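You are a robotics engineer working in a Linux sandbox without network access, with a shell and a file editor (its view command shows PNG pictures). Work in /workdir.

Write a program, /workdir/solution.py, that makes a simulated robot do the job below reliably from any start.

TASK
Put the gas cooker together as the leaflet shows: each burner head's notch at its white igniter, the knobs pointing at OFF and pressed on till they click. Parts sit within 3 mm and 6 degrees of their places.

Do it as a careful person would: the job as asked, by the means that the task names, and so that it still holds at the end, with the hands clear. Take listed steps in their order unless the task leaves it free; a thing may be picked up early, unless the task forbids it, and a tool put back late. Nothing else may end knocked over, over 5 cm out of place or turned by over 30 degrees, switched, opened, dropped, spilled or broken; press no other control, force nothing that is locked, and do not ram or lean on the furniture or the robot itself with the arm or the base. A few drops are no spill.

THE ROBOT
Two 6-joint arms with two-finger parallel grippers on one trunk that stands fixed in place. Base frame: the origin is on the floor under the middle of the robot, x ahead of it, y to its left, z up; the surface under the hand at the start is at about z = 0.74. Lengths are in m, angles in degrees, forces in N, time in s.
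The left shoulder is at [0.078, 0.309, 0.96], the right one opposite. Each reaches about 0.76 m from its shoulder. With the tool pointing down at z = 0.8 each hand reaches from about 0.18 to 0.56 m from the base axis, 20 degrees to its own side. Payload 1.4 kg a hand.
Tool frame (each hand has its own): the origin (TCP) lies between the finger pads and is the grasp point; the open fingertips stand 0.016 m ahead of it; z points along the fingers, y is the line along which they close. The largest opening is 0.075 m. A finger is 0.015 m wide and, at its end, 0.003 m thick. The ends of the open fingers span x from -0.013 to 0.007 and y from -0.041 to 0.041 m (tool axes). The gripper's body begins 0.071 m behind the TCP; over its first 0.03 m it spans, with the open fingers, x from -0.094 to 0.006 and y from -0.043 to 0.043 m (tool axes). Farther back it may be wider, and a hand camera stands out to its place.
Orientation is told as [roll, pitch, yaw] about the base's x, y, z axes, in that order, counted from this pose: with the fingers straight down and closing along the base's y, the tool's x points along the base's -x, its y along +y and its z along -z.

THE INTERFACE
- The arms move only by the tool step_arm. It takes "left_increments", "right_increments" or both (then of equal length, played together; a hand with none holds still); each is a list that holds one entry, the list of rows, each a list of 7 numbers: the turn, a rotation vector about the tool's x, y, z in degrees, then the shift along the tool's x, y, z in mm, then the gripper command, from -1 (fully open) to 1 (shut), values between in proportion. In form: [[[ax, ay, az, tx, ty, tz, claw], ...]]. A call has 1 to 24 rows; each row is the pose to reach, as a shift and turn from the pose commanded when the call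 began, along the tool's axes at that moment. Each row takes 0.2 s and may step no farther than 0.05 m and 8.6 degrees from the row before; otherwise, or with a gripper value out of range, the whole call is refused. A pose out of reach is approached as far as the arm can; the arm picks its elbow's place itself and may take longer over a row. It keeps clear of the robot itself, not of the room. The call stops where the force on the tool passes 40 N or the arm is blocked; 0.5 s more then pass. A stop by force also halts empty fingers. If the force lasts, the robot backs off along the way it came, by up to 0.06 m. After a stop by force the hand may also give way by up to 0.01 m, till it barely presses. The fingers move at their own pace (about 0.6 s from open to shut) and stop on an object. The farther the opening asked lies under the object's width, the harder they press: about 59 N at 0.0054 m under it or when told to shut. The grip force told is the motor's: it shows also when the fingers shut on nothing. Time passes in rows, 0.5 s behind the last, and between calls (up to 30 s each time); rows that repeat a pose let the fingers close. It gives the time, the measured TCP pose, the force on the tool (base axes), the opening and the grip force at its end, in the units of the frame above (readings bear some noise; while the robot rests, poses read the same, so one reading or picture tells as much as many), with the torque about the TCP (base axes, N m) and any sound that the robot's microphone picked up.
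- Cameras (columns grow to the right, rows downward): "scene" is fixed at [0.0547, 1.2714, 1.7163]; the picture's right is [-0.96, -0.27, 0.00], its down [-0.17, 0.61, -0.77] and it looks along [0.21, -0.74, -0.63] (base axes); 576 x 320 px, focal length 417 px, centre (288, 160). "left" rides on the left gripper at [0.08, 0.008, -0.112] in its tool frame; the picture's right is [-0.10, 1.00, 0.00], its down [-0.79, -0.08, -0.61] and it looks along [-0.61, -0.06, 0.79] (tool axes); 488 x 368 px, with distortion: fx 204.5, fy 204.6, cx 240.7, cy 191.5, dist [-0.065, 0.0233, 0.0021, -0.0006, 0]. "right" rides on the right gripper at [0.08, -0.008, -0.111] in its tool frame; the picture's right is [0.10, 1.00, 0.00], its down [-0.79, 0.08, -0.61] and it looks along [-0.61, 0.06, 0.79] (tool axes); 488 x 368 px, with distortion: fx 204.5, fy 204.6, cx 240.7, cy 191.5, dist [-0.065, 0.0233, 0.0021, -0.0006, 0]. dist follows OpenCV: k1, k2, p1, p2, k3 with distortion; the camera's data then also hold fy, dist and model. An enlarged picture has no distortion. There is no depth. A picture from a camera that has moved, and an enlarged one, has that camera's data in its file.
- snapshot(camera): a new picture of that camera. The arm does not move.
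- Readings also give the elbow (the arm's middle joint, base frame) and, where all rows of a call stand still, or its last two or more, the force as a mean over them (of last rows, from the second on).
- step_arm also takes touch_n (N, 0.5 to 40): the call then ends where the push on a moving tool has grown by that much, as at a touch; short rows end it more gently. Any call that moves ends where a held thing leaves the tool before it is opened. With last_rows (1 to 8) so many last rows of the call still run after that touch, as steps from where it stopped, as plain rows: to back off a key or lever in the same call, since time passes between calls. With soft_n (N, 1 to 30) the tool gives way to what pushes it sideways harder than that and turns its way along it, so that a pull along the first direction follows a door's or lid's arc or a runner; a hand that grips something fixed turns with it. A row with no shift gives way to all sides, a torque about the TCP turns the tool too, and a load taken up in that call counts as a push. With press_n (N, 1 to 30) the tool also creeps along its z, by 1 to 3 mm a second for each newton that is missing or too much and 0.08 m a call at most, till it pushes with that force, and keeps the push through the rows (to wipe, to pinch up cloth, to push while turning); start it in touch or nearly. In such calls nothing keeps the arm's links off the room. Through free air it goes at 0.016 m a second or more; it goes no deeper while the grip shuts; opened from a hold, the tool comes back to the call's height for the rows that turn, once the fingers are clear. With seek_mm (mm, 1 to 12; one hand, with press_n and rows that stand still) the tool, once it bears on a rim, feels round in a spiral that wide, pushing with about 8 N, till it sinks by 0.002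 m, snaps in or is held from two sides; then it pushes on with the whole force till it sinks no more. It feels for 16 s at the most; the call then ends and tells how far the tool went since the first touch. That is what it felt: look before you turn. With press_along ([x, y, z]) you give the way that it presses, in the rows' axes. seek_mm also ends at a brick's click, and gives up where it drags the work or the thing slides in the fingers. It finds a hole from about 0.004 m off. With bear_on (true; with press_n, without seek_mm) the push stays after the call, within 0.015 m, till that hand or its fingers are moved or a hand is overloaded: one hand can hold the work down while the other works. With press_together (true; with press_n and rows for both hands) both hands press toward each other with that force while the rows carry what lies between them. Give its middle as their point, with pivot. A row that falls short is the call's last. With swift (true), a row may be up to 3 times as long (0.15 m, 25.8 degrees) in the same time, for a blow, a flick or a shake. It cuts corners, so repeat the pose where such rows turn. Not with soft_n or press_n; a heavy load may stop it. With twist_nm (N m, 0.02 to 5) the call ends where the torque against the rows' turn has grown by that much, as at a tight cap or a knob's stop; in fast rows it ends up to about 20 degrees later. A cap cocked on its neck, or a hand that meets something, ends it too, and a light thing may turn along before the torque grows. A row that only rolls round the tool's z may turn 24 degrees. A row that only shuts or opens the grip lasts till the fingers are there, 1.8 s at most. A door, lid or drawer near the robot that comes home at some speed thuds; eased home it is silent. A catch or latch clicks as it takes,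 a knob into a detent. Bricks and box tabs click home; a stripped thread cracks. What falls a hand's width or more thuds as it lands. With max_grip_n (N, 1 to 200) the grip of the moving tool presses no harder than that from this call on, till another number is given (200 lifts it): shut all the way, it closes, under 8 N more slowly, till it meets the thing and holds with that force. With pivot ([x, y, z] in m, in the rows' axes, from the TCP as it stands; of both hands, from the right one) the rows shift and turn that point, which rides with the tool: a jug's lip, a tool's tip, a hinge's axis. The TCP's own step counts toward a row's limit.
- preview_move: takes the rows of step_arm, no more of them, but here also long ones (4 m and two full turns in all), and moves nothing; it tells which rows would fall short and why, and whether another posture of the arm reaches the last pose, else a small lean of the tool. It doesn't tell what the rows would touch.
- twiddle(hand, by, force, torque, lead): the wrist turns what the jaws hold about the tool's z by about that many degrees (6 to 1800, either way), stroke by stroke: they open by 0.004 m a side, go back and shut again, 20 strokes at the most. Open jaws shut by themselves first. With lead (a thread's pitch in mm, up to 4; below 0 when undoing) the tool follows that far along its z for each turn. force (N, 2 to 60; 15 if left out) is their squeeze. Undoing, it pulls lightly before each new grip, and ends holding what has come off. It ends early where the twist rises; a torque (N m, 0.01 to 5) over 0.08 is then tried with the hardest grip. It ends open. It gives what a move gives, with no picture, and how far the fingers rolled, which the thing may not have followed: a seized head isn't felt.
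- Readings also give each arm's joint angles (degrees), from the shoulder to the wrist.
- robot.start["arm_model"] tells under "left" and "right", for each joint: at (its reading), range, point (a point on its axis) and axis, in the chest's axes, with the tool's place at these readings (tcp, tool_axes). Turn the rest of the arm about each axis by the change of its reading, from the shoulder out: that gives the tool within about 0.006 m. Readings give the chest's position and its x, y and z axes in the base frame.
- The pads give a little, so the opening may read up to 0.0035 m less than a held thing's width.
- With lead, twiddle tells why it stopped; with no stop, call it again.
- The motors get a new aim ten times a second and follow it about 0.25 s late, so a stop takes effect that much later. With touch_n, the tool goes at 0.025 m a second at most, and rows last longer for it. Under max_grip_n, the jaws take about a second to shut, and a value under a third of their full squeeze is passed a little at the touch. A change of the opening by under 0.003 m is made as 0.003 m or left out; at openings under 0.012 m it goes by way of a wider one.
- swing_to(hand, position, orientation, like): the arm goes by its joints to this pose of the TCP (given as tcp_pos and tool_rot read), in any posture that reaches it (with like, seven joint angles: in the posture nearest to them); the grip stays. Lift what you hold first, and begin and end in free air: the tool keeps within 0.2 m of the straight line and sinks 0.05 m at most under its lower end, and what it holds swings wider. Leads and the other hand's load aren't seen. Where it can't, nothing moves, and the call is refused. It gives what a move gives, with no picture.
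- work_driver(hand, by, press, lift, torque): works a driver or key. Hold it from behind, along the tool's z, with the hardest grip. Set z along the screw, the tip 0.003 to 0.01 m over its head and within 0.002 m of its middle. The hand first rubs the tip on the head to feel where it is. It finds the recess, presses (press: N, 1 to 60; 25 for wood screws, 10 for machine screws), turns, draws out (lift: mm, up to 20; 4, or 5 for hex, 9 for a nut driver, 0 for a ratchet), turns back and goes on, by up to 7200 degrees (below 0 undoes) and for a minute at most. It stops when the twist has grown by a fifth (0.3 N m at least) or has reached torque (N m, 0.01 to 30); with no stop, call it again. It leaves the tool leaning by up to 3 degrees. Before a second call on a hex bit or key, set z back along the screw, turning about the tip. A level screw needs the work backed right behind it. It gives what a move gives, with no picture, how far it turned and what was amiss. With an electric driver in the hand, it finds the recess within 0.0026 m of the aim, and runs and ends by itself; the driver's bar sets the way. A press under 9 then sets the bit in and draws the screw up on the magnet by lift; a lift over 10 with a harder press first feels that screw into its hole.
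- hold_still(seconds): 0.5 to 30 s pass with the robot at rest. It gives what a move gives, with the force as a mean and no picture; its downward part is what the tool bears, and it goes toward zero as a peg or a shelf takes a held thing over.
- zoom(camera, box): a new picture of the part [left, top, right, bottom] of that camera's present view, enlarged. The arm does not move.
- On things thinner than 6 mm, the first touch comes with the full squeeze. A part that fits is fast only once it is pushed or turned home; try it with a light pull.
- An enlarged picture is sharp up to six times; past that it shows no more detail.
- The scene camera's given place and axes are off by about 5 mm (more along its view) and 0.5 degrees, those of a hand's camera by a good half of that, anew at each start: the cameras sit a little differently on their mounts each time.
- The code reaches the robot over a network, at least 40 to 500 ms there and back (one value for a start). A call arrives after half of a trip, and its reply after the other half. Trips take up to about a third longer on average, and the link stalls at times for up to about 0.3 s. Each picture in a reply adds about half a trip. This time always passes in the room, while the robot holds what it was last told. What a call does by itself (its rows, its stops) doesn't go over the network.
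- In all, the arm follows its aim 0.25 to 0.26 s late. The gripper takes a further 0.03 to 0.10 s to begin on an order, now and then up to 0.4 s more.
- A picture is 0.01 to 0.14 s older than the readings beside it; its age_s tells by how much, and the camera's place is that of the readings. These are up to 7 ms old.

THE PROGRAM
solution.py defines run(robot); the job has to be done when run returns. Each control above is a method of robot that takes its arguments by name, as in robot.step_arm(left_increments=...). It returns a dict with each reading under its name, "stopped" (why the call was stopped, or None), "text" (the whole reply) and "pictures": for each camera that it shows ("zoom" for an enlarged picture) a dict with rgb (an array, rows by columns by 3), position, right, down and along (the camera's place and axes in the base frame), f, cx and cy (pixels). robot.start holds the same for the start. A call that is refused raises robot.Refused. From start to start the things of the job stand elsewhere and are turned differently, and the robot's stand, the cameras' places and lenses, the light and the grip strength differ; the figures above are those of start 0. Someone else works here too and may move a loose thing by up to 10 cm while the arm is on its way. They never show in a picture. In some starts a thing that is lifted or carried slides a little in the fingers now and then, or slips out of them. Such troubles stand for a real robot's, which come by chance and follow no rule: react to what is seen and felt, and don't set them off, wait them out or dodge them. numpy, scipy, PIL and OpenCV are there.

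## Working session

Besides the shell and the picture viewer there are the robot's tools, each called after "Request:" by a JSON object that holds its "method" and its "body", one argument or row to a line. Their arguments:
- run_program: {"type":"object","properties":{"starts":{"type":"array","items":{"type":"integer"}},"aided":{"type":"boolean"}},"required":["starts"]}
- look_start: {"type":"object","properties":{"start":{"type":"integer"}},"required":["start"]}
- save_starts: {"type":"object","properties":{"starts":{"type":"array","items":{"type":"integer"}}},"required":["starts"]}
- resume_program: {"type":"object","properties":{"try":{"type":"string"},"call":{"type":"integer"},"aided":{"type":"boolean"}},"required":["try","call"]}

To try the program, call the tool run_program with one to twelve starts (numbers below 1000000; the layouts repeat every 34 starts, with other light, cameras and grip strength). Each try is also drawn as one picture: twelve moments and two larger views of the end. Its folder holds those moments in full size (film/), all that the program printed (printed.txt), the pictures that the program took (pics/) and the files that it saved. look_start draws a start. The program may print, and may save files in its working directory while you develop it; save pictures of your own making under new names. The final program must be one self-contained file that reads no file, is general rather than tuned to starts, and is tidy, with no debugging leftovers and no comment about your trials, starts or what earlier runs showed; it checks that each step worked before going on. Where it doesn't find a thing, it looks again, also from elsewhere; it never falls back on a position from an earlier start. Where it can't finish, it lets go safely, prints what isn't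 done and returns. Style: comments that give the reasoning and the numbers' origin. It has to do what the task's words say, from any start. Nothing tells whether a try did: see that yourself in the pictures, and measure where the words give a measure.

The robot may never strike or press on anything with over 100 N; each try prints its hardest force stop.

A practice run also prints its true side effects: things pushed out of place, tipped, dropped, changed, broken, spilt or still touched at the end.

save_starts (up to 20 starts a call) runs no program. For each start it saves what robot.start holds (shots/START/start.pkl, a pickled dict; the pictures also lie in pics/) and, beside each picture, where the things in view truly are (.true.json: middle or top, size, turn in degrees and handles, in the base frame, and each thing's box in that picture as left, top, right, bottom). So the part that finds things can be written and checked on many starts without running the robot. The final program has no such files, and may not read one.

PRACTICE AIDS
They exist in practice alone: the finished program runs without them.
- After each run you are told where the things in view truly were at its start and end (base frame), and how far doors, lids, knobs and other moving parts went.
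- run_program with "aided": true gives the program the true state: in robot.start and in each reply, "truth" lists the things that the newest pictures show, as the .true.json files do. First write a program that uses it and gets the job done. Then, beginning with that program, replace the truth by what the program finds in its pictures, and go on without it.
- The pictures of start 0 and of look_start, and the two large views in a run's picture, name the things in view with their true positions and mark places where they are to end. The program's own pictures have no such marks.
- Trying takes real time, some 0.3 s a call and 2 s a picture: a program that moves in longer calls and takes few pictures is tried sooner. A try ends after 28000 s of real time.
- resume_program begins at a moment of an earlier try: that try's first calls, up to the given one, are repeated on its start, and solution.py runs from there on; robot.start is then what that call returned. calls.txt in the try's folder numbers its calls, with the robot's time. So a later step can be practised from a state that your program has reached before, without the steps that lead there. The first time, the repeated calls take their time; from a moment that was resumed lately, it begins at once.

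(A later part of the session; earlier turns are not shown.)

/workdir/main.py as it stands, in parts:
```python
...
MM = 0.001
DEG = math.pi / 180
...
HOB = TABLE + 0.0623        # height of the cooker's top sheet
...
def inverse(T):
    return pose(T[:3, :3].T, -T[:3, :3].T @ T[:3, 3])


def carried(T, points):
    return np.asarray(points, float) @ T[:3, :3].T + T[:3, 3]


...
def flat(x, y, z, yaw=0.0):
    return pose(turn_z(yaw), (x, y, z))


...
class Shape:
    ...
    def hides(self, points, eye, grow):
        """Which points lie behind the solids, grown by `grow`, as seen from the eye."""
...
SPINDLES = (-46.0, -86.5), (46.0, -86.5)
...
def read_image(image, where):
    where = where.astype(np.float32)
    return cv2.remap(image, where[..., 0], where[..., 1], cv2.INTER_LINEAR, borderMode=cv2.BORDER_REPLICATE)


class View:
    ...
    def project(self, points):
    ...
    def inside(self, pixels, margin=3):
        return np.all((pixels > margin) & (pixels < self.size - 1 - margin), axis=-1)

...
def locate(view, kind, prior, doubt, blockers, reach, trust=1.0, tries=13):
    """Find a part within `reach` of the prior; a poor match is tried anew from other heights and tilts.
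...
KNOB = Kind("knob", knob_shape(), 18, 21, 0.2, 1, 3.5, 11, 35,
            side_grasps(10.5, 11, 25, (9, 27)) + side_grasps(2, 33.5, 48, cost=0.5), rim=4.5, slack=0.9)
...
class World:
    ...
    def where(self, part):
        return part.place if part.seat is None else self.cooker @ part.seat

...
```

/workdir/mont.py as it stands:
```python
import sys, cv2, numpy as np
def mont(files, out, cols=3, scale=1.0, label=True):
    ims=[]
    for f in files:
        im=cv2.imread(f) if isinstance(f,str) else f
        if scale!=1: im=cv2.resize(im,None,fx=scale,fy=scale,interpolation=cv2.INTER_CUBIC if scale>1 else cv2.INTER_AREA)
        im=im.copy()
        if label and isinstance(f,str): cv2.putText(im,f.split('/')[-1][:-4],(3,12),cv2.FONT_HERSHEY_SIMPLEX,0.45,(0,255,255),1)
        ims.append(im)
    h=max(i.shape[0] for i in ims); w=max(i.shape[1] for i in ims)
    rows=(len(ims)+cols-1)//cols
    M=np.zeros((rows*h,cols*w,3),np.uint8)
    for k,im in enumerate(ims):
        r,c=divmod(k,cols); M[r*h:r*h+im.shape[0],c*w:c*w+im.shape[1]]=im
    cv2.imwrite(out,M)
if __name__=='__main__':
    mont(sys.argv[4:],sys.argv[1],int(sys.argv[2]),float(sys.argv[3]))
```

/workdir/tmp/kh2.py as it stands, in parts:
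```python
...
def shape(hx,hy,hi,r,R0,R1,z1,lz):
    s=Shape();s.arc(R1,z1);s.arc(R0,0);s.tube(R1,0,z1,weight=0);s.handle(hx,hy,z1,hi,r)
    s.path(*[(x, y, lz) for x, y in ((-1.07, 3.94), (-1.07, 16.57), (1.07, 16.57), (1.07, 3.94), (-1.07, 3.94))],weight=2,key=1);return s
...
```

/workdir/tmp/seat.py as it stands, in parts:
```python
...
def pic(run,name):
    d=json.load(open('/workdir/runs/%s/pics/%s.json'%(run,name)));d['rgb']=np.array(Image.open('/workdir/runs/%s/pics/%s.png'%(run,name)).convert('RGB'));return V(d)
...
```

View /workdir/tmp/m.png

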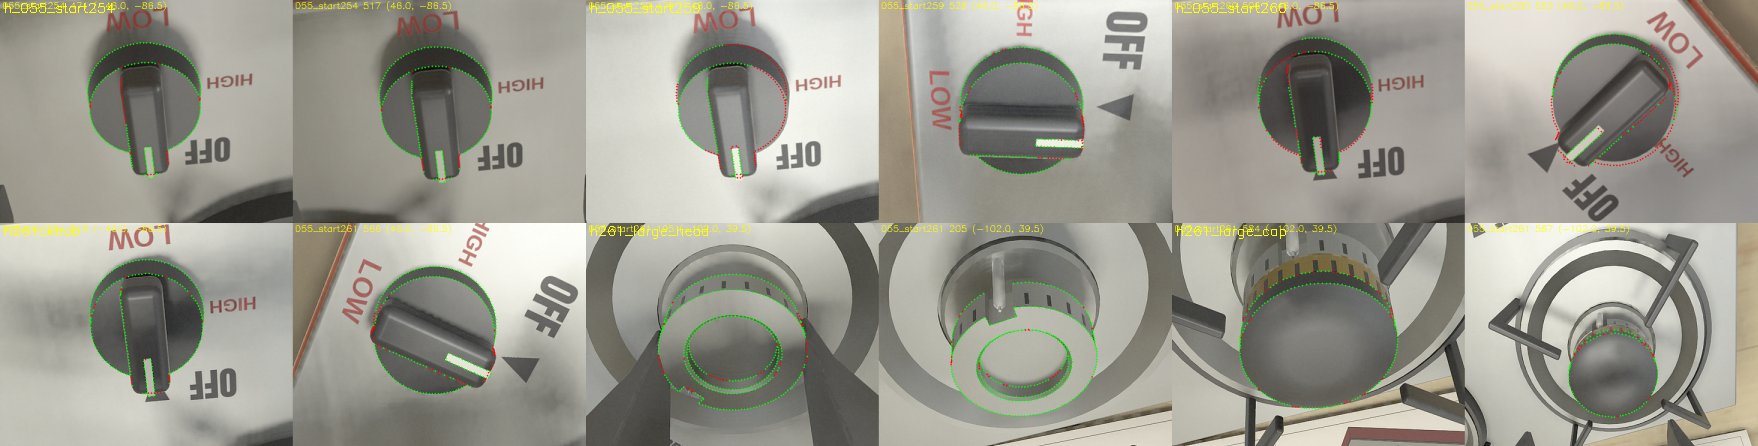

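View /workdir/tmp/m2.png

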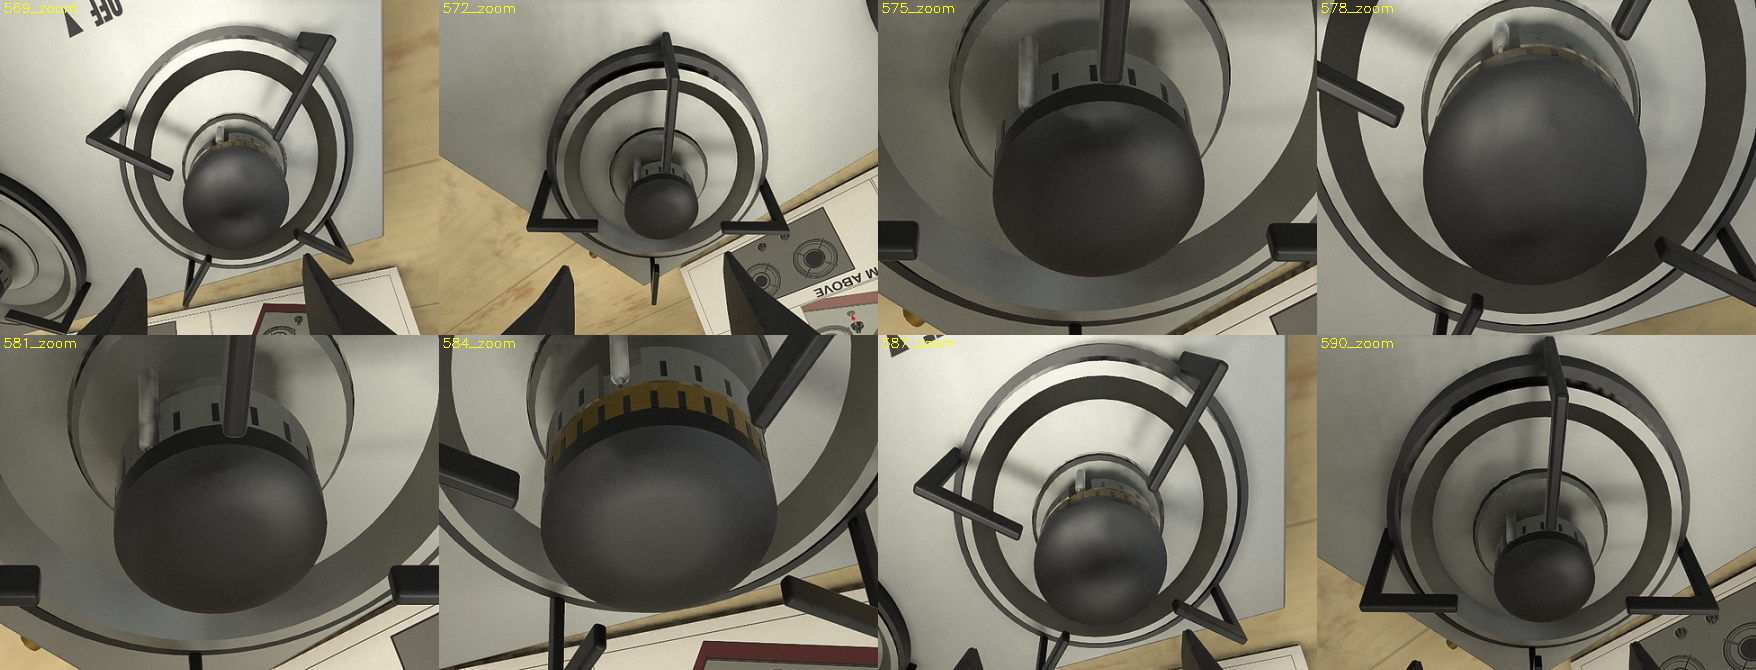

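```bash
cd /workdir && cat tmp/seat.py | head -40; cat > tmp/dialm.py <<'E'
"""knob against the print of its dial: rectify the top sheet in the knob's fitted frame, register with a knob that the truth confirms"""
from seat import *
S=8  # px per mm
def sheet(run,n,c,xy):
    z=pic(run,'%03d_zoom'%n);P=inverse(z.told)@flat(c[0],c[1],HOB,c[2]*DEG)@flat(xy[0]*MM,xy[1]*MM,KNOB.seated)
    p=P[:3,3];ray=np.r_[(z.size/2-z.centre)/z.focal,1] if hasattr(z,'centre') else None
    best=None
    for dx in (-.012,0,.012):
        for dy in (-.012,0,.012):
            s=locate(z,KNOB,P@flat(dx,dy,0),[8*MM,8*MM,8*MM,4*DEG,4*DEG,7*DEG],(),.008,tries=1)
            if best is None or s.quality+s.keyed>best.quality+best.keyed: best=s
    y,x=np.mgrid[55*S:-40*S:-1,-50*S:50*S]/S*MM
    px=z.project(carried(best.place,np.c_[x.ravel(),y.ravel(),0*x.ravel()-KNOB.seated]))
    im=read_image(z.image,px.reshape(*x.shape,2));ok=z.inside(px).reshape(x.shape)
    hid=KNOB.shape.hides(np.c_[x.ravel(),y.ravel(),0*x.ravel()-KNOB.seated],inverse(best.place)[:3,3],1.5*MM).reshape(x.shape)
    g=im[...,1].astype(np.float32);d=1-(g+1)/(cv2.morphologyEx(g,cv2.MORPH_CLOSE,np.ones((25,25)))+1)
    return best,im,np.where(ok&~hid&(np.hypot(x,y)<.048),np.clip(d,0,.3),0).astype(np.float32)
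def register(ref,d):
    out=[]
    for a in np.arange(-7,7.1,.5):
        M=cv2.getRotationMatrix2D((50*S,55*S),a,1);r=cv2.matchTemplate(cv2.warpAffine(d,M,d.shape[::-1]),ref[8*S:-8*S,8*S:-8*S],cv2.TM_CCOEFF_NORMED)
        _,v,_,l=cv2.minMaxLoc(r);out.append((round(v,2),(l[0]-8*S)/S,(l[1]-8*S)/S,a,v))
    return max(out,key=lambda o:o[-1])[:4]
L,Rr=SPINDLES
_,im0,ref=sheet('055_start261',518,(.432,.121,-86),L);ims=[im0]
for run,n,c,xy,note in (('055_start260',506,(.466,.289,-90),L,'truth: on'),('055_start259',528,(.497,.205,-89),Rr,'truth: on'),('055_start254',471,(.595,.13,-91),L,''),('055_start254',517,(.595,.13,-91),Rr,''),('055_start259',479,(.497,.205,-89),L,''),('055_start260',553,(.466,.289,-90),Rr,''),('055_start261',566,(.432,.121,-86),Rr,'')):
    s,im,d=sheet(run,n,c,xy);ims.append(im);print(run,n,'q%.2f k%.2f'%(s.quality,s.keyed),'match, dx, dy (mm), turn:',register(ref,d),note)
ims=[cv2.resize(np.clip(i*(255 if i.max()<2 else 1),0,255).astype(np.uint8)[...,::-1],None,fx=.5,fy=.5) for i in ims]
cv2.imwrite('tmp/m.png',np.vstack([np.hstack(ims[:4]),np.hstack(ims[4:])]))
E
export PYTHONPATH=$PYTHONPATH:tmp:.; python tmp/dialm.py
```

```text
"""replay see_seated on the saved pictures of an unharnessed run"""
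import json
from kh import *
from PIL import Image
def pic(run,name):
    d=json.load(open('/workdir/runs/%s/pics/%s.json'%(run,name)));d['rgb']=np.array(Image.open('/workdir/runs/%s/pics/%s.png'%(run,name)).convert('RGB'));return V(d)
def full(run,n):
    for h in('left','right'):
        if os.path.exists('/workdir/runs/%s/pics/%03d_%s.png'%(run,n,h)): return pic(run,'%03d_%s'%(n,h))
def stack(but=None):
    return [(COOKER,np.eye(4))]+[(k.shape,flat(x*MM,y*MM,k.seated,k.yaw)) for st in STEPS for k,(x,y) in st if (k,(x,y))!=but]
def cooker_in(run,n,c,but):
    z=pic(run,'%03d_zoom'%n);v=full(run,n+1);prior=inverse(v.told)@flat(c[0],c[1],HOB,c[2]*DEG)
    doubt=[.01]*3+[4*DEG]*3
    s=search([v],stack(but),prior,doubt,(),.03,np.arange(-4,5,2)*DEG,5)
    s=fit([v,z],stack(but),s.place,s.place,doubt)
    return z,s
if __name__=='__main__':
    ims=[]
    for n in (760,763,766):
        but=(LARGE_CAP,LARGE);z,s=cooker_in('038_start159',n,(.432,.121,-86),but)
        seat=flat(LARGE[0]*MM,LARGE[1]*MM,LARGE_CAP.seated)
        others=[(sh,s.place@T,-.3*MM) for sh,T in stack(but)]
        for doubt in ([3*MM,3*MM,4*MM]+[7*DEG]*3,[1*MM,1*MM,.3*MM]+[.3*DEG]*3):
            seen=locate(z,LARGE_CAP,s.place@seat,doubt,others,.008)
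            m=between(seat,inverse(s.place)@seen.place)
            print(n,'cq%.2f q%.2f'%(s.quality,seen.quality),(m[:3]/MM).round(1),(m[3:]/DEG).round(1),'sd',(np.diag(seen.covariance)**.5/([MM]*3+[DEG]*3)).round(2))
            ims.append(ov(z,LARGE_CAP.members,seen.place,others,str(n),1))
    cv2.imwrite('tmp/m.png',np.vstack([np.hstack(ims[0::2]),np.hstack(ims[1::2])]))
055_start260 506 q0.90 k0.91 match, dx, dy (mm), turn: (0.97, 0.0, 0.0, np.float64(0.5)) truth: on
055_start259 528 q0.78 k0.84 match, dx, dy (mm), turn: (0.88, 0.375, 0.25, np.float64(0.0)) truth: on
055_start254 471 q0.92 k0.94 match, dx, dy (mm), turn: (0.93, 0.0, -0.125, np.float64(1.0)) 
055_start254 517 q0.92 k0.94 match, dx, dy (mm), turn: (0.91, 0.0, -0.125, np.float64(0.0)) 
055_start259 479 q0.91 k0.91 match, dx, dy (mm), turn: (0.92, 0.0, -0.125, np.float64(0.0)) 
055_start260 553 q0.86 k0.94 match, dx, dy (mm), turn: (0.93, -0.125, 0.125, np.float64(1.5)) 
055_start261 566 q0.86 k0.95 match, dx, dy (mm), turn: (0.89, 0.25, 0.125, np.float64(0.0)) 
```

View /workdir/tmp/m.png

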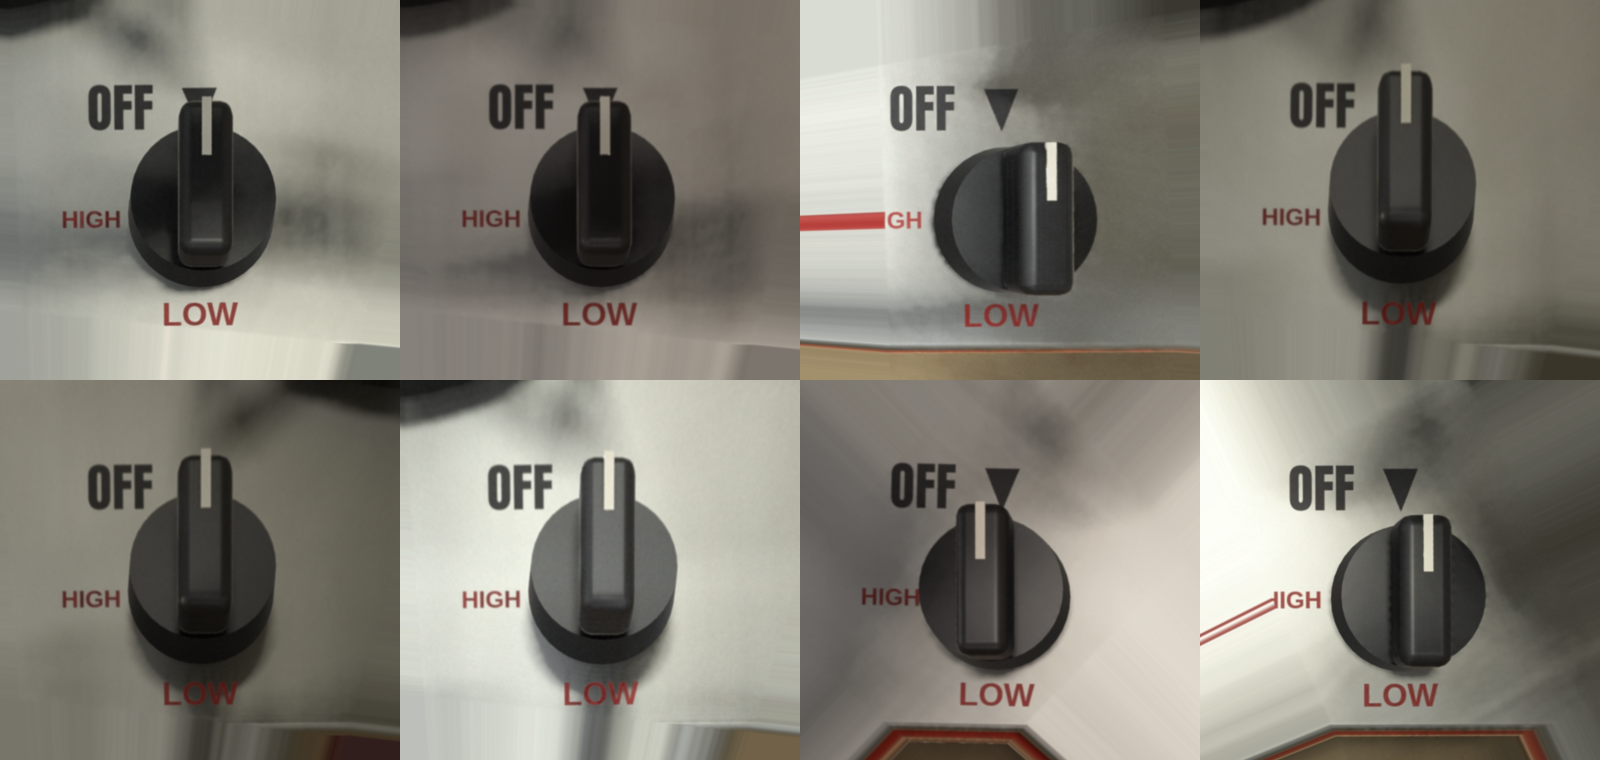

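```bash
cd /workdir && cmp solution.py runs/055_start265/solution.py && echo "solution.py = tried file"; for s in 259 261; do echo $s; grep swing_to runs/055_start$s/calls.txt | tr '\n' ';'; echo; done
python - <<'E'
import glob,subprocess
fs=[]
for s in (259,261):
    calls=[l.split() for l in open('runs/055_start%d/calls.txt'%s)]
    sw=[int(c[0]) for c in calls if c[-1]=='swing_to'][2]
    k=sum(1 for c in calls if c[-1]=='zoom' and int(c[0])<sw)
    z=sorted(glob.glob('runs/055_start%d/pics/*_zoom.png'%s));fs+=z[k-2:k+4]
subprocess.run(['python','mont.py','tmp/m.png','6','0.55']+fs)
E
```

```text
solution.py = tried file
259
1 0.8 s swing_to;6 4.1 s swing_to;135 181.4 s swing_to;
261
1 1.3 s swing_to;6 4.3 s swing_to;134 154.4 s swing_to;
```

View /workdir/tmp/m.png

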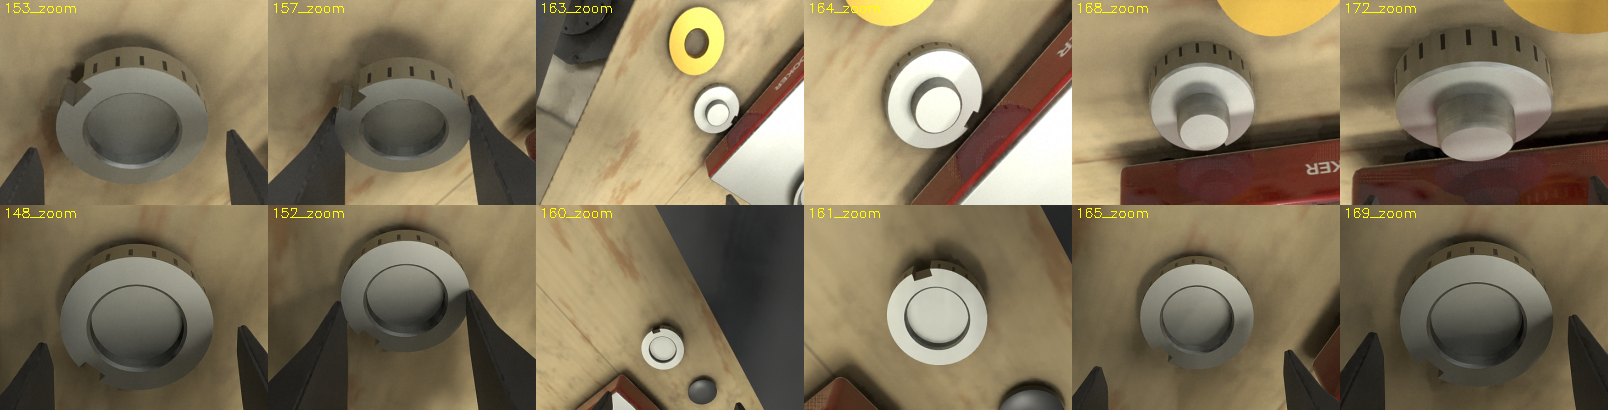

